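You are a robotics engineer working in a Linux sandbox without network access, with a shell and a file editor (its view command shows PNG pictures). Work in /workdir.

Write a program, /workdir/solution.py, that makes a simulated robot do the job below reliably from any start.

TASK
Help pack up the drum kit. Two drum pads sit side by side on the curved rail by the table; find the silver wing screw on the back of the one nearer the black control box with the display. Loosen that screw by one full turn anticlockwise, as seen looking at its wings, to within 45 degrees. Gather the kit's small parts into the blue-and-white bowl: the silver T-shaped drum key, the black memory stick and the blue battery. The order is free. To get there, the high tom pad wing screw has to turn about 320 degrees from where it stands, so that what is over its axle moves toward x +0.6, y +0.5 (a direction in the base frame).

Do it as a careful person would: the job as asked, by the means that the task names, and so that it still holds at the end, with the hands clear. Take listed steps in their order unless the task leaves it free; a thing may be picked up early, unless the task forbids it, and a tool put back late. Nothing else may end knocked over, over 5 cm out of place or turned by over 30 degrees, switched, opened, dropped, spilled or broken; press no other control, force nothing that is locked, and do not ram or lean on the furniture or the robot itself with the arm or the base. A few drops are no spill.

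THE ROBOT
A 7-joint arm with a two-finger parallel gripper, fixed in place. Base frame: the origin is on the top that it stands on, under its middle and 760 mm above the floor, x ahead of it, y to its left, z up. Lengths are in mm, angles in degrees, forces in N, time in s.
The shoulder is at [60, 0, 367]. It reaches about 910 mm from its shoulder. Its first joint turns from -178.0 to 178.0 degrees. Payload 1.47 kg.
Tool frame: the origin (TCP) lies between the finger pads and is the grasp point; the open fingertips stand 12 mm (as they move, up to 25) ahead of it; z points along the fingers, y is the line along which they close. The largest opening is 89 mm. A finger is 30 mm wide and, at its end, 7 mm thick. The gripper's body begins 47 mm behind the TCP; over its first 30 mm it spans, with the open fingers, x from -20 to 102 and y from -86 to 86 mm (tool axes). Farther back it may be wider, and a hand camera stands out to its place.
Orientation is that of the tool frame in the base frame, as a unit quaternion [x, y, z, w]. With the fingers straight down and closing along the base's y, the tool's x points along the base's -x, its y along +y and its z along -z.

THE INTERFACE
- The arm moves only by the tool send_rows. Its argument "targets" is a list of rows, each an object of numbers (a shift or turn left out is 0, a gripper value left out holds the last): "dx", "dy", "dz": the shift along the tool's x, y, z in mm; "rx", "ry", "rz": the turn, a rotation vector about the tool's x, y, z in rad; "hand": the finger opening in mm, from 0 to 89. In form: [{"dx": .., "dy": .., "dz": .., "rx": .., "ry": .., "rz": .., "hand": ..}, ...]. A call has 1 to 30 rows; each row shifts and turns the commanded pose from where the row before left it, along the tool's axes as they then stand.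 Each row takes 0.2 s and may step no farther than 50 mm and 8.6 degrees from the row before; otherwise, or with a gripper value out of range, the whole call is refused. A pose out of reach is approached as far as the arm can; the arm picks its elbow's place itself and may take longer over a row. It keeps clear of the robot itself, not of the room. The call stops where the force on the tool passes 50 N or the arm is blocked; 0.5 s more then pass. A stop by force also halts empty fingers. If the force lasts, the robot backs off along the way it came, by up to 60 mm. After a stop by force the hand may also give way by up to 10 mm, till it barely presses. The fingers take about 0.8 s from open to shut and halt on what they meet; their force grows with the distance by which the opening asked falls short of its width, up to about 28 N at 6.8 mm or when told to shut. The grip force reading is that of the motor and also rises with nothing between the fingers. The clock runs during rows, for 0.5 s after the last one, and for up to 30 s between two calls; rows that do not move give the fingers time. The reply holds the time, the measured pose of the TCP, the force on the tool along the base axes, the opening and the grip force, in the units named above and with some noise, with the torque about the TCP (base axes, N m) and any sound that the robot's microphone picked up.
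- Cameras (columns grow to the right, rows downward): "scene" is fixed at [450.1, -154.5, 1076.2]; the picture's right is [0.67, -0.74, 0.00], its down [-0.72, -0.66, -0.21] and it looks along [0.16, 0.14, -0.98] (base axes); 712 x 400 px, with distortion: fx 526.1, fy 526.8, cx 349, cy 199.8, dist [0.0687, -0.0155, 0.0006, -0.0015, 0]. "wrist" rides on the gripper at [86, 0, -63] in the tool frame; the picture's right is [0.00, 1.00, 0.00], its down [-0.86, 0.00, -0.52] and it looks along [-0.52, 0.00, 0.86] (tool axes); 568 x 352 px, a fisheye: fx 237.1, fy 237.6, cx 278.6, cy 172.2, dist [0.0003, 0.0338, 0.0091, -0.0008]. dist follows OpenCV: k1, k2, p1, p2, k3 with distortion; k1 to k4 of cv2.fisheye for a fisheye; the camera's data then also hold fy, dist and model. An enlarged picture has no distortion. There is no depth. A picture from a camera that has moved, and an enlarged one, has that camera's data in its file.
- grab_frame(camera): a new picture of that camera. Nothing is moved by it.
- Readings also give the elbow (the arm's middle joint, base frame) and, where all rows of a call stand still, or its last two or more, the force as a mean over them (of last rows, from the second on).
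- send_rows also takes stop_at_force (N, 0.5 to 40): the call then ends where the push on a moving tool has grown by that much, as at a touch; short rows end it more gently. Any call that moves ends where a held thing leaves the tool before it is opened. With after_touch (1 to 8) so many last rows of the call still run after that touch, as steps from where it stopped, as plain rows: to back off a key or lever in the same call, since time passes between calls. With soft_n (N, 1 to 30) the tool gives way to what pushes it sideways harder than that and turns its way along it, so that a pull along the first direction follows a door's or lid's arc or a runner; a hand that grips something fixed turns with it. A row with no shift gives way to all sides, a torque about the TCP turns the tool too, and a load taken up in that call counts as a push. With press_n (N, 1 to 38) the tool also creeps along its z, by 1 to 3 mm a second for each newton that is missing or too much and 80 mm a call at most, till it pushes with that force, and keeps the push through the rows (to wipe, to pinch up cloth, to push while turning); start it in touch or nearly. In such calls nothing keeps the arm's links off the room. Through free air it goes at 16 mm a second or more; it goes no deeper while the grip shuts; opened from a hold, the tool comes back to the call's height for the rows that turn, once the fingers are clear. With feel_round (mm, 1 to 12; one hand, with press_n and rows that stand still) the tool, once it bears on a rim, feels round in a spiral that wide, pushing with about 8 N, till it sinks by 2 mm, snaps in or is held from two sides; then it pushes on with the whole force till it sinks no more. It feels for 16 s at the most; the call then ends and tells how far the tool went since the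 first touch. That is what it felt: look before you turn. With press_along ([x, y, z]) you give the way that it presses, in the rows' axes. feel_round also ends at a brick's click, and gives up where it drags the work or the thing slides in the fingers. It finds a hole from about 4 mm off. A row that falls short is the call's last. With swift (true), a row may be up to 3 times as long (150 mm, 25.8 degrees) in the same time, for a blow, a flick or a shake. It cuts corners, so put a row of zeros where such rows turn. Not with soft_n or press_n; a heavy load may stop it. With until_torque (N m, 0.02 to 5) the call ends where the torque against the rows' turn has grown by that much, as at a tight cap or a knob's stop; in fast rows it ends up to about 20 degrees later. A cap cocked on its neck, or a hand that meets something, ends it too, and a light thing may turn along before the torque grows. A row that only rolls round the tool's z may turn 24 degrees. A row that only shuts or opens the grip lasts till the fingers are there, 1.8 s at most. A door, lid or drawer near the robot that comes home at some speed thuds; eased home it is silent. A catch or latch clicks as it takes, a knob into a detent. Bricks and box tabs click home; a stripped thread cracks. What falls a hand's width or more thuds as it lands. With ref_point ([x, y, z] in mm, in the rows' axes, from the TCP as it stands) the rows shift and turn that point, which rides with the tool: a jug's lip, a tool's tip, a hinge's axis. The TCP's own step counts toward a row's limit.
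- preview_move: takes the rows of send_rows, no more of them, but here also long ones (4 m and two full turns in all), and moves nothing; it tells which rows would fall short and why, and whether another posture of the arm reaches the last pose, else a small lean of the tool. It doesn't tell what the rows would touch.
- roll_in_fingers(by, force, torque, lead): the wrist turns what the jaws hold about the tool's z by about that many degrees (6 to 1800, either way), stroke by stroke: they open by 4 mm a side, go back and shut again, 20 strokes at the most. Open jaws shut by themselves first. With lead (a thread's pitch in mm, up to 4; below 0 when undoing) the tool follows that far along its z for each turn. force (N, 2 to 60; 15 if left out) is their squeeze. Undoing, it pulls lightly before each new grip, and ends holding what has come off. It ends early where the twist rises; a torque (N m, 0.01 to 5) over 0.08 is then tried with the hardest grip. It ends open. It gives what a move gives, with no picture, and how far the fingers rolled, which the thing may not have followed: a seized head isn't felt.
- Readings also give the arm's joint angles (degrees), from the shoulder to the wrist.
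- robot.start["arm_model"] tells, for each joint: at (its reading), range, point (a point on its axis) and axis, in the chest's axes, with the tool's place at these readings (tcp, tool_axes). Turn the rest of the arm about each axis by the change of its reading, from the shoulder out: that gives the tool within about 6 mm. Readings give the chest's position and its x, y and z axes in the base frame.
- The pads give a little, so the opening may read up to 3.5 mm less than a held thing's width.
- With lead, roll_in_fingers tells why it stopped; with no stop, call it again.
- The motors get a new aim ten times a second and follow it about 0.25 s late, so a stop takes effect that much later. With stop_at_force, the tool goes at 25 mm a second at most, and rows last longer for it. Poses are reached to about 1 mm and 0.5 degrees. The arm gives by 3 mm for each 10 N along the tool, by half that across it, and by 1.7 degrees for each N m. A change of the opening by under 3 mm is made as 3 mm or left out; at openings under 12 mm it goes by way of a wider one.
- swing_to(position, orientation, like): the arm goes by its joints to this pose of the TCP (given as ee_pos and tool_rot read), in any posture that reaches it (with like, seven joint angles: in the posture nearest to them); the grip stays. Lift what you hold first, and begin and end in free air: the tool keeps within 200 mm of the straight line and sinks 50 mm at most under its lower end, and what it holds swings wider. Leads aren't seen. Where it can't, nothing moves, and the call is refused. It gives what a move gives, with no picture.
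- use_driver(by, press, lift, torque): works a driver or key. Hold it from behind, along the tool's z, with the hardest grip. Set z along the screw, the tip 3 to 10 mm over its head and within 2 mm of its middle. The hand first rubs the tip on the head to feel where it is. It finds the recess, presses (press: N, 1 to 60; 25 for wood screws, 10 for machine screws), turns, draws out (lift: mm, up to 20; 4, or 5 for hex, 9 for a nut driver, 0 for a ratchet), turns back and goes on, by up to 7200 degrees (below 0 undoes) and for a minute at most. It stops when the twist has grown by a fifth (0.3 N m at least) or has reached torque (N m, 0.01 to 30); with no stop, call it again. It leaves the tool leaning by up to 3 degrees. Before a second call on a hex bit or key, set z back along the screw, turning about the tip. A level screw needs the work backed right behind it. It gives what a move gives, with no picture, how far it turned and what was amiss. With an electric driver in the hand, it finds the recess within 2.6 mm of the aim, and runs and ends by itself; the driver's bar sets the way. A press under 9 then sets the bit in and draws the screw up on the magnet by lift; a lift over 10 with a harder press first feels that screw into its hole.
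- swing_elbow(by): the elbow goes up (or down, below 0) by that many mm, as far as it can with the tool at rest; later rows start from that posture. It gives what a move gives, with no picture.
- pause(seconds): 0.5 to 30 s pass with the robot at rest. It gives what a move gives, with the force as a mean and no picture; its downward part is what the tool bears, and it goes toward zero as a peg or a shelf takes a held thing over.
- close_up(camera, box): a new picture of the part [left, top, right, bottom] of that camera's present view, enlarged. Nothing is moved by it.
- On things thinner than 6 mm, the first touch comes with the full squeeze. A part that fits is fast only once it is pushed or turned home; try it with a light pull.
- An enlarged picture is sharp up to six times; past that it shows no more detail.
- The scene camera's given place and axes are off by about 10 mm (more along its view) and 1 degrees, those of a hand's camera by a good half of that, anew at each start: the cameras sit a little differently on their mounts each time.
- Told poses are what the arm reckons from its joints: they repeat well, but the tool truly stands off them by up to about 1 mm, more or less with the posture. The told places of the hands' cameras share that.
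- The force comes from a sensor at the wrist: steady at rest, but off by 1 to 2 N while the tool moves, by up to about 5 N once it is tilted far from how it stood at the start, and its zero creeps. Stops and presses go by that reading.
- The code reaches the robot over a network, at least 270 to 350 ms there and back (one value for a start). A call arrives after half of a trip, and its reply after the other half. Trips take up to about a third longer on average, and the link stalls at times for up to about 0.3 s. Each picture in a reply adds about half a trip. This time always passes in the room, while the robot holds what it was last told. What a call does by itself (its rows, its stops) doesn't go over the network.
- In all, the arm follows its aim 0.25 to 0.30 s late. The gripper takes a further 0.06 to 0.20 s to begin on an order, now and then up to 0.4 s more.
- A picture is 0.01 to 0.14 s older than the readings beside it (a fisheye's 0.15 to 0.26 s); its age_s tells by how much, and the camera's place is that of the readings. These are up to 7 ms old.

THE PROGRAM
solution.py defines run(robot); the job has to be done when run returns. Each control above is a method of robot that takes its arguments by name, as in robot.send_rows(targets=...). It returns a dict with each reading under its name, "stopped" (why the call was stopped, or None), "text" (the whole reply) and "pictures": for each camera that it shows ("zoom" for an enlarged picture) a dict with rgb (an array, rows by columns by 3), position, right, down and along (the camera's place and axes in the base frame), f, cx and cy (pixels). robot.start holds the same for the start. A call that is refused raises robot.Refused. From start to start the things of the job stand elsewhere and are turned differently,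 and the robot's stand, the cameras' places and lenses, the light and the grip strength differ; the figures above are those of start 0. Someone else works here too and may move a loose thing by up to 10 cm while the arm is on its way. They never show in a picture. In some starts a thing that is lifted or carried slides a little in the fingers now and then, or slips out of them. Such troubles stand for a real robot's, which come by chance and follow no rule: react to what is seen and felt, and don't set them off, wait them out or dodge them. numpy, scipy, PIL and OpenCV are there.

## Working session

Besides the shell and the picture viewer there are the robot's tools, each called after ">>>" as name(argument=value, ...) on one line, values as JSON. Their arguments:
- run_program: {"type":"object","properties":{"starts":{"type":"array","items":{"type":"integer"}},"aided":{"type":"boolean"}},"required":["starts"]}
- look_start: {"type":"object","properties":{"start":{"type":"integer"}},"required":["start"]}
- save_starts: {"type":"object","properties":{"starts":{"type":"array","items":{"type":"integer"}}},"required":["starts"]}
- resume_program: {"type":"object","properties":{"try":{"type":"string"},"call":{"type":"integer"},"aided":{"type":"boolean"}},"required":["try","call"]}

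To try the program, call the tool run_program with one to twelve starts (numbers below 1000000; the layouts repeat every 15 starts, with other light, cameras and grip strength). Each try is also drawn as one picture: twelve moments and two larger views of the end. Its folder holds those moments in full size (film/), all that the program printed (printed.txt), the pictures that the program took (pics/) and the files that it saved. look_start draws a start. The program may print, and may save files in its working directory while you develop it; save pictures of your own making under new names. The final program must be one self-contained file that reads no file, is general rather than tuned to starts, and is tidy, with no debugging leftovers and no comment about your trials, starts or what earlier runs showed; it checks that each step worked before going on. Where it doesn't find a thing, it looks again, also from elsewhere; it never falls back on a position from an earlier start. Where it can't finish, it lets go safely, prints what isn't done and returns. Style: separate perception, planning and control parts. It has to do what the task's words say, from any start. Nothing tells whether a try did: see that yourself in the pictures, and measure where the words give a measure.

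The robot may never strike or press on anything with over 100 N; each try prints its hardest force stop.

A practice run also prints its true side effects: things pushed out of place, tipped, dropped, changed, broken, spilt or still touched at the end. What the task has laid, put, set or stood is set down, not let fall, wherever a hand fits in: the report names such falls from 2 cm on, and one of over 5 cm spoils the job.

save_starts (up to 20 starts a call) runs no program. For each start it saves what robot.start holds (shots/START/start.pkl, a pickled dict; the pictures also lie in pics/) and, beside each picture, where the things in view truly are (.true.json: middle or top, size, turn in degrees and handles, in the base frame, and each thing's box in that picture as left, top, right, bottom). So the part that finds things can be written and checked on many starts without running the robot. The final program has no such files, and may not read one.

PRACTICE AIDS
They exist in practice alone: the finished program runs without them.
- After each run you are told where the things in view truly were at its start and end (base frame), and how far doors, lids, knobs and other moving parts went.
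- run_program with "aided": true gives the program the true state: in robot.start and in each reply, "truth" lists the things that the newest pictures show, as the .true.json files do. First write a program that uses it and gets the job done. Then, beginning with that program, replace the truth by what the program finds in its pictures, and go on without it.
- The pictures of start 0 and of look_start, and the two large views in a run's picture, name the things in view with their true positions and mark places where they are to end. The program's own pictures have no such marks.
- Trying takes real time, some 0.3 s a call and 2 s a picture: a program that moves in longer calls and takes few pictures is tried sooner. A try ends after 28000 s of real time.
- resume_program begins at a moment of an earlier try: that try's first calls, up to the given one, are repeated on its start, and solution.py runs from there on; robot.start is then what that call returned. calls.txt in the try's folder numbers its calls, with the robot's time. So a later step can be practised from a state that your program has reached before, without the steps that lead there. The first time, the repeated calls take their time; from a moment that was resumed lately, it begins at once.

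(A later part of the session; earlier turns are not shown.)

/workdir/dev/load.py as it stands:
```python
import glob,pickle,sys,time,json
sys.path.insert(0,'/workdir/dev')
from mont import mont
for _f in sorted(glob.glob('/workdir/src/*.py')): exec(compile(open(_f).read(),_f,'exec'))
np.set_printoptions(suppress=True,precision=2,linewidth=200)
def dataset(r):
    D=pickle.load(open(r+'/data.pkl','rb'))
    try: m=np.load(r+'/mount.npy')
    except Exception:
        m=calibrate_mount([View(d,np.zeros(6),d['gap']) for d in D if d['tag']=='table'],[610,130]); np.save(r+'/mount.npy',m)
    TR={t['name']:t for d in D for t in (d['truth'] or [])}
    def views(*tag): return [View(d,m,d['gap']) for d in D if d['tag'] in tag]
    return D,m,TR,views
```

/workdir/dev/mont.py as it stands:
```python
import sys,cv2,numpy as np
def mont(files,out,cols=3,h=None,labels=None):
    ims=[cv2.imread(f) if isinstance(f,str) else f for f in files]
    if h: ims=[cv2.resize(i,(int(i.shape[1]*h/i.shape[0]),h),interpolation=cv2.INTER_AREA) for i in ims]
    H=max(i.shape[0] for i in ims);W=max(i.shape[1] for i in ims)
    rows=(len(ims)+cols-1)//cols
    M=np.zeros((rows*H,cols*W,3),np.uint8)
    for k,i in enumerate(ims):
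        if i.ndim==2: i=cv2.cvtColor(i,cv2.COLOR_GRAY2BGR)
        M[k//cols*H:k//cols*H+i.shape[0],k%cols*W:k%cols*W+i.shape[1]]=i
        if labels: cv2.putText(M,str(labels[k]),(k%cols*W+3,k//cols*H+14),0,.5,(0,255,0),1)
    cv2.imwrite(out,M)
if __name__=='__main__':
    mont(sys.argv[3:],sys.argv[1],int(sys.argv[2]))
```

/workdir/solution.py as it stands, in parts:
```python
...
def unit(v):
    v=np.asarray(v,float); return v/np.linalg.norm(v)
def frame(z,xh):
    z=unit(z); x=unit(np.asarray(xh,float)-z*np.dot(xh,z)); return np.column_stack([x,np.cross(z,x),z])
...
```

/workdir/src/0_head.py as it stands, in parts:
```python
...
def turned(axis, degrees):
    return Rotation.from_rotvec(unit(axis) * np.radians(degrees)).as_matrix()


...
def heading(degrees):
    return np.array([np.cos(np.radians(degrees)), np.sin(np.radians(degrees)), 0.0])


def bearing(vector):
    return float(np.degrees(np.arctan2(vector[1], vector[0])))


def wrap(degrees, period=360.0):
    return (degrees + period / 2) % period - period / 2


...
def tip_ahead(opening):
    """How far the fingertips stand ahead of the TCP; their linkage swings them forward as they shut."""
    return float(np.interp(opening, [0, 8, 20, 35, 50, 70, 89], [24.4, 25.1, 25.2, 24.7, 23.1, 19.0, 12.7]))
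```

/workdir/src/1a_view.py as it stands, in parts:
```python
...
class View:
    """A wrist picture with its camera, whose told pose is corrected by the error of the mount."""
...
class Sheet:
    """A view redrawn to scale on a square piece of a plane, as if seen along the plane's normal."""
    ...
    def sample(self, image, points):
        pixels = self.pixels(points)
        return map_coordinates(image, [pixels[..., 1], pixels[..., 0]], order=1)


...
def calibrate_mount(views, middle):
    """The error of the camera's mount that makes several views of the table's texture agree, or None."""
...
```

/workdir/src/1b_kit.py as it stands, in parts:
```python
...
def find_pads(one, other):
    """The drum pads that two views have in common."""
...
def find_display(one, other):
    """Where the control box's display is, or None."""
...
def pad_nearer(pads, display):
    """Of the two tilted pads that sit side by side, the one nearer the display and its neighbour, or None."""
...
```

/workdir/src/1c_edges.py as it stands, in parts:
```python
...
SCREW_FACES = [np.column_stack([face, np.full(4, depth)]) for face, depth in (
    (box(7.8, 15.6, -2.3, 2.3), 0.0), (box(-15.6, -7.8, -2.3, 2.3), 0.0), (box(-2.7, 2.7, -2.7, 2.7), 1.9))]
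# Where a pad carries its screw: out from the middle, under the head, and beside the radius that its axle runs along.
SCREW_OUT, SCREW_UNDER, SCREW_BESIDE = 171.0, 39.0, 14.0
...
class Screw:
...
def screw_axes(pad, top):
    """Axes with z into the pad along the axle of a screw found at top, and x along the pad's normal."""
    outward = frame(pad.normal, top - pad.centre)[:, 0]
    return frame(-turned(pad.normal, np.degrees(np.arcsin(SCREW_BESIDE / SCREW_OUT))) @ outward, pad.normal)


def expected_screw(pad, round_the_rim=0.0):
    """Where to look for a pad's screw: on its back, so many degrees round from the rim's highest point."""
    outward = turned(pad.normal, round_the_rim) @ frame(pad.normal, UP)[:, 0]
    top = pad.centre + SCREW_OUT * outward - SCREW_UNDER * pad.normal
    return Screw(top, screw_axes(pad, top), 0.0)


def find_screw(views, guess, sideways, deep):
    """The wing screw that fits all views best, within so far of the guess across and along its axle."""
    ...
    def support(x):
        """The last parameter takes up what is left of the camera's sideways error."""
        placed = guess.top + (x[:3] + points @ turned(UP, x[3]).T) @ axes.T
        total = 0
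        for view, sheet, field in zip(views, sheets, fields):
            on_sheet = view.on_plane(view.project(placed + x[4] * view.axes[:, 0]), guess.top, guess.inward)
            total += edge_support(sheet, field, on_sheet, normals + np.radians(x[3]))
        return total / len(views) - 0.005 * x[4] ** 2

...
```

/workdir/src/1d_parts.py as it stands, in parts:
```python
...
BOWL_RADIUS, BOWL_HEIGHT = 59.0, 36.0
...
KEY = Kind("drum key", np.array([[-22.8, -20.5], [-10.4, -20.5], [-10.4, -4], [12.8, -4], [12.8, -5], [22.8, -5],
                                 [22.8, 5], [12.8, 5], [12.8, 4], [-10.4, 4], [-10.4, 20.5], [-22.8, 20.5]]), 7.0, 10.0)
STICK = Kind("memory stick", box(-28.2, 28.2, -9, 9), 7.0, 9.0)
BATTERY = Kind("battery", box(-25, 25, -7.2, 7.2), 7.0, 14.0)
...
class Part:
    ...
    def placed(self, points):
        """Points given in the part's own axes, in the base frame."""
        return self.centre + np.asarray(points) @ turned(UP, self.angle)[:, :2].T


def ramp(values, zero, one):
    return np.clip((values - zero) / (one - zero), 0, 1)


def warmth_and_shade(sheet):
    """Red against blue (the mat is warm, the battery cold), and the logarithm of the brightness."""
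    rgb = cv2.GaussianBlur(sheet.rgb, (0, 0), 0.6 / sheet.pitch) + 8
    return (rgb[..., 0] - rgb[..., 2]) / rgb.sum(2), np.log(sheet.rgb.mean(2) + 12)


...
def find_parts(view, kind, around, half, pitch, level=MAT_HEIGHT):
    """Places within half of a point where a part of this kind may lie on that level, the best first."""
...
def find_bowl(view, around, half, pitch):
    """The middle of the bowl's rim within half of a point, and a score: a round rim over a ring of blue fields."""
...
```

```bash
cd /workdir; python3 - <<'EOF'
s=open('src/1c_edges.py').read()
s=s.replace("(box(7.8, 15.6, -2.3, 2.3), 0.0), (box(-15.6, -7.8, -2.3, 2.3), 0.0), (box(-2.7, 2.7, -2.7, 2.7), 1.9))]","(box(7.8, 15.6, -2.5, 2.5), 0.0), (box(-15.6, -7.8, -2.5, 2.5), 0.0), (box(-2.6, 2.6, -2.6, 2.6), 1.9))]")
s=s.replace("return total / len(views) - 0.005 * x[4] ** 2","return total / len(views) - 0.005 * x[4] ** 2 - 0.01 * max(abs(x[2]) - deep, 0) ** 2")
open('src/1c_edges.py','w').write(s)
s=open('src/1d_parts.py').read()
s+='''def clutter_map(view, around):
    """A sheet at table level, and on it 1 wherever something dark or blue would be in a finger's way."""
    sheet = Sheet(view, [around[0], around[1], MAT_HEIGHT + 4], 90, 1.0)
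    warmth, shade = warmth_and_shade(sheet)
    dark = ramp(np.percentile(shade[sheet.seen], 80) - shade, 0.45, 0.75) * ramp(warmth, 0.22, 0.15)
    return sheet, cv2.GaussianBlur(np.maximum(dark, ramp(warmth, -0.08, -0.2)) * sheet.seen, (0, 0), 1.0)


''' if 'clutter_map' not in s else ''
open('src/1d_parts.py','w').write(s)
EOF
cat > src/2_plan.py <<'EOF'
# =====================================================================================
# Planning
# =====================================================================================

@dataclass
class Pose:
    place: np.ndarray
    axes: np.ndarray

    def lifted(self, by):
        return Pose(self.place + by * UP, self.axes)

    def carries(self, points):
        """Points given in the tool's axes, in the base frame."""
        return self.place + np.asarray(points, float) @ self.axes.T


class Kinematics:
    """The arm's model, solved for the plain elbow-up posture in which the third joint stays at zero."""

    def __init__(self, start):
        model = start["arm_model"]
        origin, chest = np.array(start["chest position"]), np.array(start["chest axes"]).T
        self.readings, self.limits = np.array(model["at"]), np.array(model["range"])
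        self.points = origin + np.array(model["point"]) @ chest.T
        self.spins = unit(np.array(model["axis"]) @ chest.T)
        self.tool = Pose(origin + chest @ model["tcp"], chest @ np.array(model["tool_axes"]).T)
        self.shoulder = self.points[1]

    def forward(self, joints):
        """The tool's pose, and a point on and the direction of each joint's axis."""
        turns = Rotation.from_rotvec(self.spins * np.radians(joints - self.readings)[:, None]).as_matrix()
        axes, shift, points, spins = np.eye(3), np.zeros(3), [], []
        for point, spin, turn in zip(self.points, self.spins, turns):
            points.append(axes @ point + shift)
            spins.append(axes @ spin)
            shift, axes = shift + axes @ (point - turn @ point), axes @ turn
        return Pose(axes @ self.tool.place + shift, axes @ self.tool.axes), np.array(points), np.array(spins)

    def solve(self, pose):
        """Joint angles for a pose, or None where the arm would be stretched or at a joint's end."""
        free, outward = [0, 1, 3, 4, 5, 6], bearing(pose.place - self.shoulder)
        joints = np.array([outward, 30, 0, 100, 0, 65, wrap(outward - bearing(pose.axes[:, 0]))])
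        for _ in range(60):
            tool, points, spins = self.forward(joints)
            twist = Rotation.from_matrix(pose.axes @ tool.axes.T).as_rotvec()
            error = np.concatenate([pose.place - tool.place, 200 * twist])
            if np.linalg.norm(error) < 0.1:
                joints[6] = wrap(joints[6])
                inside = np.all((joints > self.limits[:, 0] + 4) & (joints < self.limits[:, 1] - 4))
                return joints if inside and joints[3] > 38 else None
            jacobian = np.vstack([np.cross(spins, tool.place - points).T, 200 * spins.T])[:, free]
            step = np.degrees(np.linalg.solve(jacobian.T @ jacobian + 100 * np.eye(6), jacobian.T @ error))
            joints[free] += step * min(1.0, 15 / np.abs(step).max())
        return None

    def outward(self, place):
        return bearing(place - self.shoulder)


def hand_axes(yaw, pitch=0.0, roll=0.0):
    """Fingers down and the camera's side toward yaw; pitch swings the fingers toward that side, roll across it."""
    return frame(-UP, heading(yaw)) @ turned([0, 1, 0], pitch) @ turned([1, 0, 0], roll)


def fingertip_drop(axes, opening):
    """How far the lowest corner of the fingertips lies under the TCP."""
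    reach = opening / 2 + FINGER_THICKNESS
    corners = np.column_stack([box(-FINGER_WIDTH / 2, FINGER_WIDTH / 2, -reach, reach), [tip_ahead(opening)] * 4])
    return float(-(corners @ axes[2]).min())


# ---- Where to look from ----

def camera_pose(target, distance, yaw, tilt):
    """The tool's pose that puts the camera at a distance from a target, looking at it with a tilt from the vertical."""
    axes = hand_axes(yaw, CAMERA_PITCH - tilt)
    return Pose(target - axes @ (CAMERA_AXES[:, 2] * distance + CAMERA_PLACE), axes)


def table_lookouts(middle, turn=0.0):
    """Three overlapping views across the work area, with the hand turned differently in each: (target, pose)."""
    targets = [middle + turned(UP, turn) @ [ahead, left, 0] for ahead, left in ((-10, 140), (10, 0), (-10, -130))]
    return [(target, camera_pose(target, 450, turn + yaw, tilt))
            for target, yaw, tilt in zip(targets, (80, 0, -80), (12, 0, 12))]


def kit_lookouts(kinematics):
    """High views straight down, sweeping round the robot from its right side."""
    for direction, reach in ((-34, 700), (-38, 820), (-24, 790), (-48, 740), (-62, 780), (-8, 720), (10, 780)):
        foot = kinematics.shoulder * [1, 1, 0] + reach * heading(direction)
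        yield camera_pose(foot, 610, direction - 8, 0)


def close_look(kinematics, place, turn=0.0):
    """A pose for a close view from nearly straight above a place on the table, or None."""
    target = np.array([place[0], place[1], 0.0])
    for tilt in (6, -4, -14):
        pose = camera_pose(target, 250, kinematics.outward(target) + turn, tilt)
        if kinematics.solve(pose) is not None:
            return pose
    return None


# ---- Strokes on the wing screw ----

# The screw may be taken to start either at its mark or 40 degrees past it; this turn is a full one both ways.
SCREW_TURN = 338.0
# Rolls of the hand, clockwise from the pad's normal, that keep its camera off the playing side of the pad.
LOWEST_ROLL, HIGHEST_ROLL = 78.0, 272.0
SCREW_OPENING, SCREW_BITE, SCREW_STANDOFF = 30.0, 8.0, 70.0


def screw_pose(screw, roll, gap):
    """The tool on the screw's axle at a roll, with the shut fingertips a gap short of the wings' tops."""
    return Pose(screw.top - screw.inward * (gap + tip_ahead(5)), screw.axes @ turned(UP, roll))


def lowest_roll(kinematics, screw):
    """How far anticlockwise the hand may roll at this screw before its last joint ends, or None."""
    for roll in np.arange(LOWEST_ROLL, HIGHEST_ROLL - 180, 2.0):
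        if all(kinematics.solve(screw_pose(screw, roll, gap)) is not None for gap in (-SCREW_BITE, SCREW_STANDOFF)):
            return roll
    return None


def plan_stroke(wings, remaining, lowest):
    """The rolls at which to grip the wings and to let go, for so many degrees anticlockwise (clockwise below 0)."""
    if remaining > 0:
        start = HIGHEST_ROLL - (HIGHEST_ROLL - wings) % 180
        return start, max(start - remaining, lowest)
    start = lowest + (wings - lowest) % 180
    return start, min(start - remaining, HIGHEST_ROLL)


# ---- Grasps on the small parts ----

@dataclass
class Hold:
    """A way to hold a part: where and along which direction the fingers close, in the part's own axes."""
    spot: tuple
    closing: float
    width: float
    cost: float


HOLDS = {
    KEY.name: [Hold((9, 0), 90, 10, 0.0), Hold((14, 0), 90, 10, 0.8), Hold((0, 0), 0, 45.6, 1.5),
               Hold((-12, 0), 90, 41, 1.8), Hold((-16.6, 22), 0, 12.4, 2.0), Hold((-16.6, -22), 0, 12.4, 2.0),
               Hold((23, 0), 90, 10, 2.5)],
    STICK.name: [Hold((x, 0), 90, 18, abs(x) / 12) for x in (0, -9, 9, -20, 20, -29, 29)] + [Hold((0, 0), 0, 56, 3.0)],
    BATTERY.name: [Hold((x, 0), 90, 14.4, abs(x) / 10) for x in (0, -9, 9, -18, 18, -26, 26)]
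    + [Hold((0, 0), 0, 50, 3.0)],
}
CARRY_HEIGHT = BOWL_HEIGHT + 11


@dataclass
class Grasp:
    """The pose has the open fingertips at the height of the table's top."""
    hold: Hold
    opening: float
    pose: Pose


def finger_points(opening, height):
    """Points that fill the fingers' cross-section at a height over their tips, in the tool's axes."""
    thickness = FINGER_THICKNESS + 0.25 * height
    return np.array([[x, side * (opening / 2 + y), tip_ahead(opening) - height] for side in (-1, 1)
                     for x in np.linspace(-16, 16, 12) for y in np.linspace(0, thickness + 1.5, 5)])


def grasp_pose(part, hold, opening, yaw, pitch, roll):
    axes = hand_axes(yaw, pitch, roll)
    bite = axes @ [-np.clip(0.3 * pitch, -8, 8), 0, tip_ahead(hold.width) - 4]
    place = part.placed(hold.spot) - bite
    return Pose(np.array([place[0], place[1], fingertip_drop(axes, opening)]), axes)


def crowding(pose, opening, clutter, others, bowl, pads):
    """The cost of what the hand would come down on or brush against at a pose."""
    tips = pose.carries(finger_points(opening, 0))
    sheet, occupied = clutter
    covered = sheet.sample(occupied, tips)
    for other in others:
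        outline = other.placed(other.kind.outline)[:, :2].astype(np.float32)
        if np.linalg.norm(other.centre - pose.place) < 130:
            covered = np.maximum(covered, [cv2.pointPolygonTest(outline, tip[:2], True) > -1.5 for tip in tips])
    fingers = np.vstack([tips, pose.carries(finger_points(opening, BOWL_HEIGHT))])
    to_rim = np.linalg.norm((fingers - bowl)[:, :2], axis=1).min() - BOWL_RADIUS
    camera = pose.carries([[102, 0, -47]])[0]
    to_kit = min([np.linalg.norm(camera - pad.centre) for pad in pads], default=np.inf)
    return 40 * covered.mean() + 0.6 * max(4 - to_rim, 0) + 0.2 * max(2.4 * PAD_RADIUS - to_kit, 0)


def plan_grasp(kinematics, part, clutter, others, bowl, pads, tried):
    """The cheapest grasp within reach, or None; holds that were tried in vain cost more each time."""
    options = []
    for hold, slack, flip in itertools.product(HOLDS[part.kind.name], (16, 9), (-90, 90)):
        yaw, opening = part.angle + hold.closing + flip, hold.width + slack
        inward = abs(wrap(yaw - kinematics.outward(part.centre)))
        if inward > 135:
            continue
        upright = grasp_pose(part, hold, opening, yaw, 0, 0)
        cost = (hold.cost + (16 - slack) / 8 + inward / 200 + 2.5 * tried.count(hold)
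                + crowding(upright, opening, clutter, others, bowl, pads))
        for pitch, roll in itertools.product((0, 5, 10, 16, 22, 28, 34, 40), (0, -4, 4, -8, 8, -12, 12)):
            uneven = hold.width * np.sin(np.radians(abs(roll)))
            if uneven < 0.43 * part.kind.thickness:
                options.append((cost + pitch / 12 + 0.5 * uneven, hold, opening, (yaw, pitch, roll)))
    for _, hold, opening, lean in sorted(options, key=lambda option: option[0]):
        pose = grasp_pose(part, hold, opening, *lean)
        wrist = pose.carries([0, 0, -250])
        if np.linalg.norm(wrist - kinematics.shoulder) < 780 and all(
                kinematics.solve(pose.lifted(height)) is not None for height in (0, CARRY_HEIGHT + 20)):
            return Grasp(hold, opening, pose)
    return None


def plan_release(kinematics, grasp, part, gripped, bowl, aside):
    """The pose, at the height of the gripped one, that holds the part over the bowl, a little aside of its middle.

    All parts are laid the same way round where the arm allows it, so that they come to lie side by side.
    """
    lengthwise = kinematics.outward(bowl)
    target = bowl + aside * heading(lengthwise + 90)
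    aligned = wrap(lengthwise - part.angle, 180)
    best = None
    for turn in sorted(aligned + np.arange(-180, 181, 15), key=lambda t: abs(wrap(t - aligned, 180)) + abs(t) / 20):
        spin = turned(UP, turn)
        middle = (part.centre + part.placed(grasp.hold.spot)) / 2
        place = target + spin @ (gripped.place - middle)
        pose = Pose(np.array([place[0], place[1], gripped.place[2]]), spin @ gripped.axes)
        joints = kinematics.solve(pose) if abs(turn) < 150 else None
        rolled = wrap(bearing(gripped.axes[:, 0]) - kinematics.outward(gripped.place)) + turn
        if joints is not None and abs(rolled + wrap(kinematics.outward(gripped.place) - lengthwise)) < 135:
            best = pose
            break
    return best


EOF
cat > src/3_ctrl.py <<'EOF'
# =====================================================================================
# Control
# =====================================================================================

class Trouble(Exception):
    """A step did not work out; the message says which."""


class Arm:
    """Moves the robot and takes its pictures."""

    def __init__(self, robot):
        self.robot, self.reply = robot, robot.start
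        self.kinematics = Kinematics(robot.start)
        self.lens = robot.start["pictures"]["wrist"]
        self.mount = np.zeros(6)

    @property
    def pose(self):
        return Pose(np.array(self.reply["ee_pos"], float), Rotation.from_quat(self.reply["tool_rot"]).as_matrix())

    @property
    def opening(self):
        return float(self.reply["finger_gap"])

    @property
    def force(self):
        return np.array(self.reply["force"], float)

    def send(self, rows, **options):
        """Sends rows in as many calls as they need; tells whether all of them ran."""
        rows = [{name: float(value) for name, value in row.items()} for row in rows]
        for first in range(0, len(rows), 30):
            self.reply = self.robot.send_rows(targets=rows[first:first + 30], **options)
            if self.reply["stopped"]:
                return False
        return True

    def rest(self):
        self.reply = self.robot.pause(seconds=0.5)

    def grip(self, opening):
        self.send([{"hand": opening}])
        self.rest()

    def move(self, goal, step=35.0, **options):
        """Goes straight to a pose, easing in and out; tells whether it got there without a stop."""
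        start = self.pose
        shift = goal.place - start.place
        twist = Rotation.from_matrix(start.axes.T @ goal.axes).as_rotvec()
        length = max(np.linalg.norm(shift) / step, np.degrees(np.linalg.norm(twist)) / 8, 1e-3)
        shares = np.array([0.5] + [1.0] * int(np.ceil(max(length - 1, 0))) + [0.5])
        shares /= shares.sum()
        rows = []
        for done, share in zip(np.cumsum(shares) - shares, shares):
            axes = start.axes @ Rotation.from_rotvec(twist * done).as_matrix()
            rows.append(dict(zip(("dx", "dy", "dz", "rx", "ry", "rz"), [*(shift * share @ axes), *(twist * share)])))
        return self.send(rows, **options)

    def go(self, goal, step=35.0):
        """A straight move through free air, which has to arrive."""
        if not self.move(goal, step) or np.linalg.norm(self.pose.place - goal.place) > 8:
            raise Trouble(f"a move fell short ({self.reply['stopped']})")

    def feel(self, goal, force):
        """Creeps straight toward a pose; tells whether something was touched on the way."""
        return not self.move(goal, 4.0, stop_at_force=force)

    def roll(self, degrees, **options):
        count = max(1, int(np.ceil(abs(degrees) / 8)))
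        return self.send([{"rz": np.radians(degrees / count)}] * count, **options)

    def swing(self, goal):
        """Goes by the joints to a pose in free air, in the plain posture."""
        joints = self.kinematics.solve(goal)
        if joints is None:
            raise Trouble("a pose is out of reach")
        try:
            self.reply = self.robot.swing_to(position=goal.place.tolist(), like=joints.tolist(),
                                             orientation=Rotation.from_matrix(goal.axes).as_quat().tolist())
        except self.robot.Refused:
            self.go(goal)
        if np.linalg.norm(self.pose.place - goal.place) > 8:
            raise Trouble(f"a swing fell short ({self.reply['stopped']})")

    def rise(self, height):
        """Goes straight up till the TCP is at least that high, and inward where the arm is stretched."""
        pose = self.pose
        if pose.place[2] < height - 1:
            goal = pose.lifted(height - pose.place[2])
            if self.kinematics.solve(goal) is None:
                goal.place -= 0.3 * (height - pose.place[2]) * heading(self.kinematics.outward(pose.place))
            self.move(goal)

    def wide_view(self):
        self.rest()
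        return View(self.robot.grab_frame(camera="wrist")["pictures"]["wrist"], self.mount, self.opening)

    def view_of(self, target, half):
        """An enlarged picture that reaches about half to each side of a target."""
        self.rest()
        pose = self.pose
        local = (target - pose.carries(CAMERA_PLACE)) @ pose.axes @ CAMERA_AXES
        depth = max(local[2], 30.0)
        corners = np.clip((local[:2] + box(-half, half, -half, half)) / depth, -1.3, 1.3)
        lens = np.array([[self.lens["f"], 0, self.lens["cx"]], [0, self.lens["fy"], self.lens["cy"]], [0, 0, 1]])
        pixels = cv2.fisheye.distortPoints(corners[None], lens, np.array(self.lens["dist"], float))[0]
        size = np.array(np.shape(self.lens["rgb"])[1::-1])
        low = np.clip(pixels.min(0), 0, size - 21)
        high = np.clip(pixels.max(0), low + 20, size - 1)
        reply = self.robot.close_up(camera="wrist", box=[int(round(edge)) for edge in (*low, *high)])
        return View(reply["pictures"]["zoom"], self.mount, self.opening)


WORK_AREA = np.array([610.0, 120.0, 0.0])
TRAVEL_HEIGHT = 150.0


def go_home(arm):
    arm.rise(TRAVEL_HEIGHT)
    arm.swing(Pose(np.array([470.0, 0.0, 430.0]), hand_axes(0, 10)))


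def survey_table(arm, middle=WORK_AREA, turn=0.0):
    """Overlapping views of the table, as (target, view)."""
    arm.rise(TRAVEL_HEIGHT)
    views = []
    for target, pose in table_lookouts(middle, turn):
        if arm.kinematics.solve(pose) is not None:
            arm.swing(pose)
            views.append((target, arm.view_of(target, 270)))
    return views


def calibrate(arm):
    for turn in (0, 25, -20):
        mount = calibrate_mount([view for _, view in survey_table(arm, turn=turn)], WORK_AREA)
        if mount is not None:
            arm.mount = mount
            return
    print("The hand camera could not be calibrated; going on with its told place.")


class ScrewTask:
    """Finds the wing screw and loosens it stroke by stroke, measuring the wings after each."""

    GOOD_FIT = 0.24

    def __init__(self, arm):
        self.arm, self.pads, self.loosened = arm, [], 0.0

    def run(self):
        for _ in range(2):
            pad = self.find_pad()
            try:
                screw = self.locate(pad)
                if screw is not None:
                    return self.loosen(screw)
            finally:
                self.leave(pad)
        raise Trouble("the wing screw was not found")

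    def find_pad(self):
        go_home(self.arm)
        views, pads, display = [], [], None
        for pose in kit_lookouts(self.arm.kinematics):
            if self.arm.kinematics.solve(pose) is None:
                continue
            self.arm.swing(pose)
            view = self.arm.wide_view()
            for earlier in views:
                display = find_display(earlier, view) if display is None else display
                for pad in find_pads(earlier, view):
                    if all(np.linalg.norm(pad.centre - known.centre) > PAD_RADIUS for known in pads):
                        pads.append(pad)
            views.append(view)
            pair = pad_nearer(pads, display)
            if pair is not None:
                self.pads = pair
                return pair[0]
        raise Trouble("the two pads and the control box were not found")

    def locate(self, pad):
        """Spots the screw from afar, then measures it from three sides of its axle."""
        go_home(self.arm)
        for round_the_rim in (0, 14, -10):
            guess = expected_screw(pad, round_the_rim)
            self.arm.swing(screw_pose(guess, 165, 130))
            rough = find_screw([self.arm.view_of(guess.top, 60)], guess, 35, 0)
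            log("rough", rough.top, rough.wings, rough.score)
            if rough.score < self.GOOD_FIT:
                continue
            screw = self.measure(Screw(rough.top, screw_axes(pad, rough.top), rough.wings))
            if screw.score >= self.GOOD_FIT:
                return screw
        return None

    def measure(self, guess):
        views = []
        for roll in (165, 95, 250):
            self.stand_off(guess, roll)
            views.append(self.arm.view_of(guess.top, 38))
        screw = find_screw(views, guess, 12, 12)
        screw = find_screw(views, screw, 2, 2)
        log("screw", screw.top, screw.inward, screw.wings, screw.score)
        return screw

    def stand_off(self, screw, roll):
        """Backs out along the axle and rolls there, the way round that keeps to the allowed rolls."""
        along_normal, across = screw.axes[:, :2].T @ self.arm.pose.axes[:, 0]
        now = bearing([along_normal, across]) % 360
        self.arm.go(screw_pose(screw, now, SCREW_STANDOFF), 20)
        if abs(roll - now) > 1:
            if not self.arm.roll(roll - now):
                raise Trouble("the hand was stopped while rolling")
            self.arm.go(screw_pose(screw, roll, SCREW_STANDOFF))

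    def loosen(self, screw):
        lowest = lowest_roll(self.arm.kinematics, screw)
        if lowest is None:
            raise Trouble("the wing screw is out of reach")
        for _ in range(8):
            remaining = SCREW_TURN - self.loosened
            if abs(remaining) < 12:
                return
            start, end = plan_stroke(screw.wings, remaining, lowest)
            rolled = self.stroke(screw, start, end)
            self.stand_off(screw, start - rolled)
            seen = self.measure(screw) if rolled == 0 else find_screw([self.arm.view_of(screw.top, 38)], screw, 4, 0)
            if seen.score < self.GOOD_FIT:
                seen = self.measure(screw)
            wings = seen.wings if seen.score >= self.GOOD_FIT else screw.wings - rolled
            self.loosened += rolled + wrap(screw.wings - rolled - wings, 180)
            log("stroke", start, end, rolled, "seen", seen.top - screw.top, seen.wings, seen.score, self.loosened)
            screw = Screw(seen.top if rolled == 0 and seen.score >= self.GOOD_FIT else screw.top, screw.axes, wings)
        raise Trouble("the wing screw did not follow the fingers")

    def stroke(self, screw, start, end):
        """Grips the wings, rolls and lets go; gives the degrees rolled anticlockwise with the wings in the grip."""
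        arm = self.arm
        self.stand_off(screw, start)
        arm.grip(SCREW_OPENING)
        arm.go(screw_pose(screw, start, 10), 20)
        arm.rest()
        unloaded = arm.force
        if arm.feel(screw_pose(screw, start, -SCREW_BITE), 4):
            return 0
        arm.grip(0)
        rolled, legs = 0, int(np.ceil(abs(start - end) / 45))
        for _ in range(legs):
            if not 1.5 < arm.opening < 13:
                break
            self.ease_off(unloaded)
            before = arm.pose.axes
            finished = arm.roll((end - start) / legs, until_torque=1.5)
            arm.rest()
            rolled -= np.degrees(Rotation.from_matrix(before.T @ arm.pose.axes).as_rotvec()[2])
            if not finished:
                break
        log("   end", arm.opening, (arm.force - unloaded) @ arm.pose.axes, arm.reply["wrist_torque"])
        arm.grip(SCREW_OPENING)
        return rolled

    def ease_off(self, unloaded):
        """Gives way sideways to the push of the screw, which brings the hand onto its axle."""
        push = (self.arm.force - unloaded) @ self.arm.pose.axes
        log("   leg", self.arm.opening, push, self.arm.reply["wrist_torque"], self.arm.reply["joint angles"])
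        if np.linalg.norm(push[:2]) > 4:
            dx, dy = np.clip(0.15 * push[:2], -2, 2)
            self.arm.send([{"dx": dx, "dy": dy}])

    def leave(self, pad):
        """Lets go and backs away along the fingers, out of the kit."""
        self.arm.grip(max(self.arm.opening, SCREW_OPENING))
        pose = self.arm.pose
        distance = np.linalg.norm(pose.place - pad.centre) - SCREW_OUT
        self.arm.move(Pose(pose.carries([0, 0, -max(170 - distance, 0)]), pose.axes))
        self.arm.grip(WIDE_OPEN)


class GatherTask:
    """Brings the small parts into the bowl one by one, looking again wherever something has moved or slipped."""

    ASIDE = {KEY.name: 0.0, STICK.name: 11.0, BATTERY.name: -10.0}
    HINT, SURE, BOWL_SURE = 0.3, 0.45, 0.3

    def __init__(self, arm, pads):
        self.arm, self.pads = arm, pads
        self.bowl, self.hints, self.gathered = None, {}, set()
        self.tried = {kind.name: [] for kind in KINDS}

    def missing(self):
        return [kind for kind in KINDS if kind.name not in self.gathered]

    def run(self):
        for middle, turn in ((WORK_AREA, 0), (WORK_AREA, 0), (WORK_AREA + [130, 20, 0], 0),
                             (WORK_AREA + [-110, 40, 0], 10), (WORK_AREA + [0, 220, 0], 30), (WORK_AREA, -20)):
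            self.survey(middle, turn)
            if self.bowl is None:
                continue
            worked = [self.fetch(kind) for kind in KINDS]
            if not any(worked) and not self.missing():
                return

    def survey(self, middle, turn):
        self.arm.grip(WIDE_OPEN)
        views = survey_table(self.arm, middle, turn)
        place, score = max((find_bowl(view, target, 240, 1.25) for target, view in views), key=lambda bowl: bowl[1])
        log("bowl", place, score)
        if score > self.BOWL_SURE:
            self.bowl = place
        for kind in KINDS:
            self.hints[kind.name] = []
            found = [part for target, view in views for part in find_parts(view, kind, target, 260, 1.25)]
            for part in sorted(found, key=lambda part: -part.score):
                needed = self.SURE if kind.name in self.gathered else self.HINT
                if part.score > needed and self.on_table(part) and all(
                        np.linalg.norm(part.centre - hint.centre) > 30 for hint in self.hints[kind.name]):
                    self.hints[kind.name].append(part)
            log("hints", kind.name, [(p.centre[:2].round(), round(float(p.score), 2)) for p in self.hints[kind.name]])

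    def on_table(self, part):
        return self.bowl is None or np.linalg.norm((part.centre - self.bowl)[:2]) > BOWL_RADIUS - 4

    def look_closely(self, place, turn=0.0):
        pose = close_look(self.arm.kinematics, place, turn)
        if pose is None:
            return None
        self.arm.rise(TRAVEL_HEIGHT - 50)
        if self.arm.opening < WIDE_OPEN - 4:
            self.arm.grip(WIDE_OPEN)
        self.arm.swing(pose)
        view = self.arm.view_of(np.array([place[0], place[1], 0.0]), 150)
        bowl, score = find_bowl(view, self.bowl, 120, 1.0)
        if score > 0.45:
            self.bowl = bowl
        return view

    def spot(self, kind, place):
        """The part as seen from close above, at or near a place, with that view; (None, None) if it isn't there."""
        for turn in (0, 0, 35):
            view = self.look_closely(place, turn)
            if view is None:
                break
            found = [part for part in find_parts(view, kind, place, 125, 0.7) if self.on_table(part)]
            log("spot", kind.name, [(p.centre[:2].round(1), round(p.angle), round(float(p.score), 2)) for p in found])
            if not found or found[0].score < self.HINT:
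                break
            if found[0].score > self.SURE and np.linalg.norm((found[0].centre - place)[:2]) < 35:
                return found[0], view
            place = found[0].centre
        return None, None

    def fetch(self, kind):
        """Deals with one part from the places that the survey hinted at; tells whether it lay at any of them."""
        places, seen = [hint.centre for hint in self.hints[kind.name][:3]], False
        for _ in range(8):
            if not places:
                break
            part, view = self.spot(kind, places.pop(0))
            if part is None:
                continue
            seen = True
            self.gathered.discard(kind.name)
            last_place = self.carry_over(part, view)
            if last_place is None:
                self.gathered.add(kind.name)
                self.hints[kind.name] = []
                self.lies_in_bowl(kind)
                return True
            places.insert(0, last_place)
        if kind.name not in self.gathered and self.lies_in_bowl(kind):
            self.gathered.add(kind.name)
        return seen

    def lies_in_bowl(self, kind):
        view = self.look_closely(self.bowl)
        found = [part for level in (7, 17) for part in find_parts(view, kind, self.bowl, 20, 0.6, level)
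                 if np.linalg.norm((part.centre - self.bowl)[:2]) < 32]
        log("in bowl", kind.name, [(p.centre[:2].round(1), round(p.angle), round(float(p.score), 2)) for p in found])
        return any(part.score > self.SURE - 0.05 for part in found)

    def carry_over(self, part, view):
        """Takes a part to the bowl. Gives None once it is laid there, else the place at which to look for it."""
        kind = part.kind
        others = [hints[0] for name, hints in self.hints.items() if hints and name != kind.name]
        grasp = plan_grasp(self.arm.kinematics, part, clutter_map(view, part.centre), others, self.bowl, self.pads,
                           self.tried[kind.name])
        if grasp is None:
            raise Trouble(f"the {kind.name} is out of reach")
        log("grasp", grasp.hold, grasp.opening, grasp.pose.place, grasp.pose.axes[:, 2], grasp.pose.axes[:, 0])
        if not self.still_there(part, grasp):
            return part.centre
        if not self.pick(part, grasp):
            self.tried[kind.name].append(grasp.hold)
            return part.centre
        if self.lay_in_bowl(part, grasp):
            return None
        log("LOST", self.arm.pose.place, self.arm.opening, self.arm.reply["stopped"])
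        return self.arm.pose.carries([0, 0, tip_ahead(0)])

    def still_there(self, part, grasp):
        """Hovers over the grasp and checks that the part lies as it did."""
        self.arm.go(grasp.pose.lifted(CARRY_HEIGHT + 15))
        found = find_parts(self.arm.view_of(part.centre, 60), part.kind, part.centre, 15, 0.6)
        log("hover", [((p.centre - part.centre)[:2].round(1), round(p.angle - part.angle), round(float(p.score), 2)) for p in found])
        return any(again.score > self.HINT and np.linalg.norm(again.centre - part.centre) < 5
                   and abs(wrap(again.angle - part.angle, 180)) < 10 for again in found)

    def pick(self, part, grasp):
        """Feels for the table beside the part, then grips; tells whether the part is in the fingers."""
        arm = self.arm
        arm.grip(grasp.opening)
        arm.go(grasp.pose.lifted(26), 15)
        arm.feel(grasp.pose.lifted(-4), 3)
        level = arm.pose.place[2] - grasp.pose.place[2]
        log("level", level, arm.reply["stopped"] is not None, arm.force, arm.reply["joint angles"])
        if level > (6.5 if len(self.tried[part.kind.name]) < 2 else 16):
            return False
        growth = tip_ahead(grasp.hold.width) - tip_ahead(grasp.opening)
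        arm.move(grasp.pose.lifted(level + growth + 1.0))
        arm.grip(0)
        log("gripped", arm.opening, arm.reply["grasp_force"], arm.force)
        if self.holds(grasp):
            return True
        arm.grip(grasp.opening)
        return False

    def holds(self, grasp):
        return max(grasp.hold.width - 7, 2.0) < self.arm.opening < grasp.hold.width + 5

    def lay_in_bowl(self, part, grasp):
        """Carries the gripped part low over the rim and sets it down by touch; False if it slips out before."""
        arm = self.arm
        at_table = fingertip_drop(arm.pose.axes, grasp.hold.width)
        raised = arm.pose.lifted(at_table + CARRY_HEIGHT - arm.pose.place[2])
        if not self.carry(raised, grasp):
            return False
        for _ in range(4):
            over = plan_release(arm.kinematics, grasp, part, raised, self.bowl, self.ASIDE[part.kind.name])
            if over is None:
                raise Trouble("the bowl is out of reach")
            if not self.carry(over, grasp):
                return False
            bowl, score = find_bowl(arm.view_of(self.bowl, 130), self.bowl, 115, 1.0)
            log("over bowl", bowl - self.bowl, score, arm.opening)
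            moved = np.linalg.norm(bowl - self.bowl) > 6
            if score > self.BOWL_SURE:
                self.bowl = bowl
                if not moved:
                    break
        else:
            raise Trouble("the bowl was not found again")
        arm.feel(over.lifted(2 - CARRY_HEIGHT), 2.5)
        log("set down at", arm.pose.place[2] - at_table, arm.force, arm.opening, arm.reply["stopped"])
        if not self.holds(grasp):
            return False
        arm.move(arm.pose.lifted(1.0))
        arm.grip(grasp.hold.width + 8)
        arm.go(over.lifted(15), 12)
        return True

    def carry(self, goal, grasp):
        for _ in range(3):
            if self.arm.move(goal, 25) or not self.holds(grasp):
                break
        return self.holds(grasp)


KINDS = (KEY, STICK, BATTERY)


def run(robot):
    arm = Arm(robot)
    screw = ScrewTask(arm)
    go_home(arm)
    calibrate(arm)
    log("mount", arm.mount)
    try:
        screw.run()
    except (Trouble, robot.Refused) as trouble:
        print(f"Not done: the wing screw is loosened by {screw.loosened:.0f} degrees only: {trouble}.")
    go_home(arm)
    gather = GatherTask(arm, screw.pads)
    gather.run()
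    go_home(arm)
    for kind in gather.missing():
        print(f"Not done: the {kind.name} is not in the bowl.")
EOF
cat > dev/debug.py <<'EOF'


import pickle as _pk, time as _time
_LOG=[]; _D=[]; _A=[None]
np.set_printoptions(suppress=True,precision=2,linewidth=200)
def log(*a):
    t=_A[0].reply['time_s'] if _A[0] else 0
    _LOG.append(f'{t:6.1f} '+' '.join(f'{x:.2f}' if isinstance(x,(float,np.floating)) else str(x) for x in a).replace('array','').replace('np.float64',''))
_vi=View.__init__
def _init(self,picture,mount,opening=WIDE_OPEN):
    _vi(self,picture,mount,opening)
    import sys
    f=sys._getframe(2); tag=f.f_code.co_name
    if tag=='look_closely': tag=f.f_back.f_code.co_name
    d={k:v for k,v in picture.items() if k!='rgb'}
    _D.append(dict(d,png=cv2.imencode('.png',self.rgb)[1],mount=np.array(mount),gap=opening,tag=tag,t=_A[0].reply['time_s'],truth=_T[0]))
View.__init__=_init
_ai=Arm.__init__
def _ainit(self,robot): _ai(self,robot); _A[0]=self
Arm.__init__=_ainit
_run=run; _T=[None]
class _Spy:
    def __init__(s,r): s._r=r; s.start=r.start; s.Refused=r.Refused; s.fmax=0
    def __getattr__(s,n):
        f=getattr(s._r,n)
        def g(**k):
            try: rep=f(**k)
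            except s.Refused as e: log('REFUSED',n,e); raise
            if 'truth' in rep: _T[0]=rep['truth']
            if 'force' in rep: s.fmax=max(s.fmax,np.linalg.norm(rep['force']))
            if rep.get('stopped') and 'as was asked' not in rep['stopped']: log('STOPPED',n,rep['stopped'])
            for l in rep['text'].split('\n'):
                if l.startswith('sound') or 'heard' in l: log('SOUND',l)
            return rep
        return g
def run(robot):
    spy=_Spy(robot); t=_time.process_time()
    try: _run(spy)
    finally:
        log('fmax',spy.fmax,'cpu',_time.process_time()-t)
        open('log.txt','w').write('\n'.join(_LOG)+'\n'); _pk.dump(_D,open('views.pkl','wb'))
EOF
cat > dev/build.sh <<'EOF'
#!/bin/bash
cd /workdir; cat src/*.py dev/debug.py $1 > solution.py; python3 -m py_compile solution.py
EOF
chmod +x dev/build.sh; dev/build.sh; cat > dev/t7.py <<'EOF'
from load import *
k=Kinematics(pickle.load(open('shots/0/start.pkl','rb')))
for p in kit_lookouts(k): print(p.place,k.solve(p))
for t,p in table_lookouts(WORK_AREA): print(p.place,k.solve(p))
for off in [(0,0),(-50,0),(-50,50),(0,50)]:
    o=np.array([*off,0]);pad=Pad(np.array([844,-409,83.])+o,unit([.265,-.6,.752]),109);g=expected_screw(pad,5)
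    print(g.top,lowest_roll(k,g),k.solve(screw_pose(g,165,130)),k.solve(screw_pose(g,85,-8)))
EOF
python3 dev/t7.py
```

```text
[ 609.79 -363.94  511.63] [-32.02  13.58   0.    81.76  -6.35  54.1   12.31]
[ 677.62 -475.28  511.63] None
[ 746.85 -299.54  511.63] [-22.09  41.16   0.    39.59  -5.48  68.59  10.52]
[ 532.18 -515.86  511.63] [-46.08  23.23   0.    68.14  -6.02  58.04  11.72]
[ 412.13 -650.08  511.63] [-60.11  36.16   0.    47.98  -5.62  65.24  10.86]
[733.49 -88.88 511.63] [-6.05 18.19  0.   75.41 -6.2  55.82 12.03]
[787.08 134.01 511.63] [11.89 36.16  0.   47.98 -5.62 65.24 10.86]
[605.71 292.41 352.49] [ 23.02  20.2    0.    90.48  18.47  59.95 -64.97]
[578.9  120.   351.63] [ 14.18  -6.23   0.   131.67 -17.26  25.24  27.91]
[605.71 -42.41 352.49] [  2.85  11.74   0.   100.34 -20.67  66.85  90.88]
[ 768.14 -274.14  165.58] 78.0 [ -9.9   25.46   0.   105.71 -76.69  32.59 -80.74] [ -17.26   48.67    0.     82.99  -80.5    27.09 -161.97]
[ 718.14 -274.14  165.58] 78.0 [-11.21  17.55   0.   116.69 -82.17  31.09 -75.34] [ -19.01   40.74    0.     95.5   -90.79   25.48 -151.85]
[ 718.14 -224.14  165.58] 78.0 [ -4.73  16.5    0.   117.93 -79.06  35.62 -73.65] [ -13.7    38.57    0.     98.91  -89.28   29.11 -149.19]
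[ 768.14 -224.14  165.58] 78.0 [ -4.06  24.54   0.   106.75 -74.59  36.82 -78.62] [ -12.37   46.46    0.     86.35  -80.38   30.47 -158.35]
```

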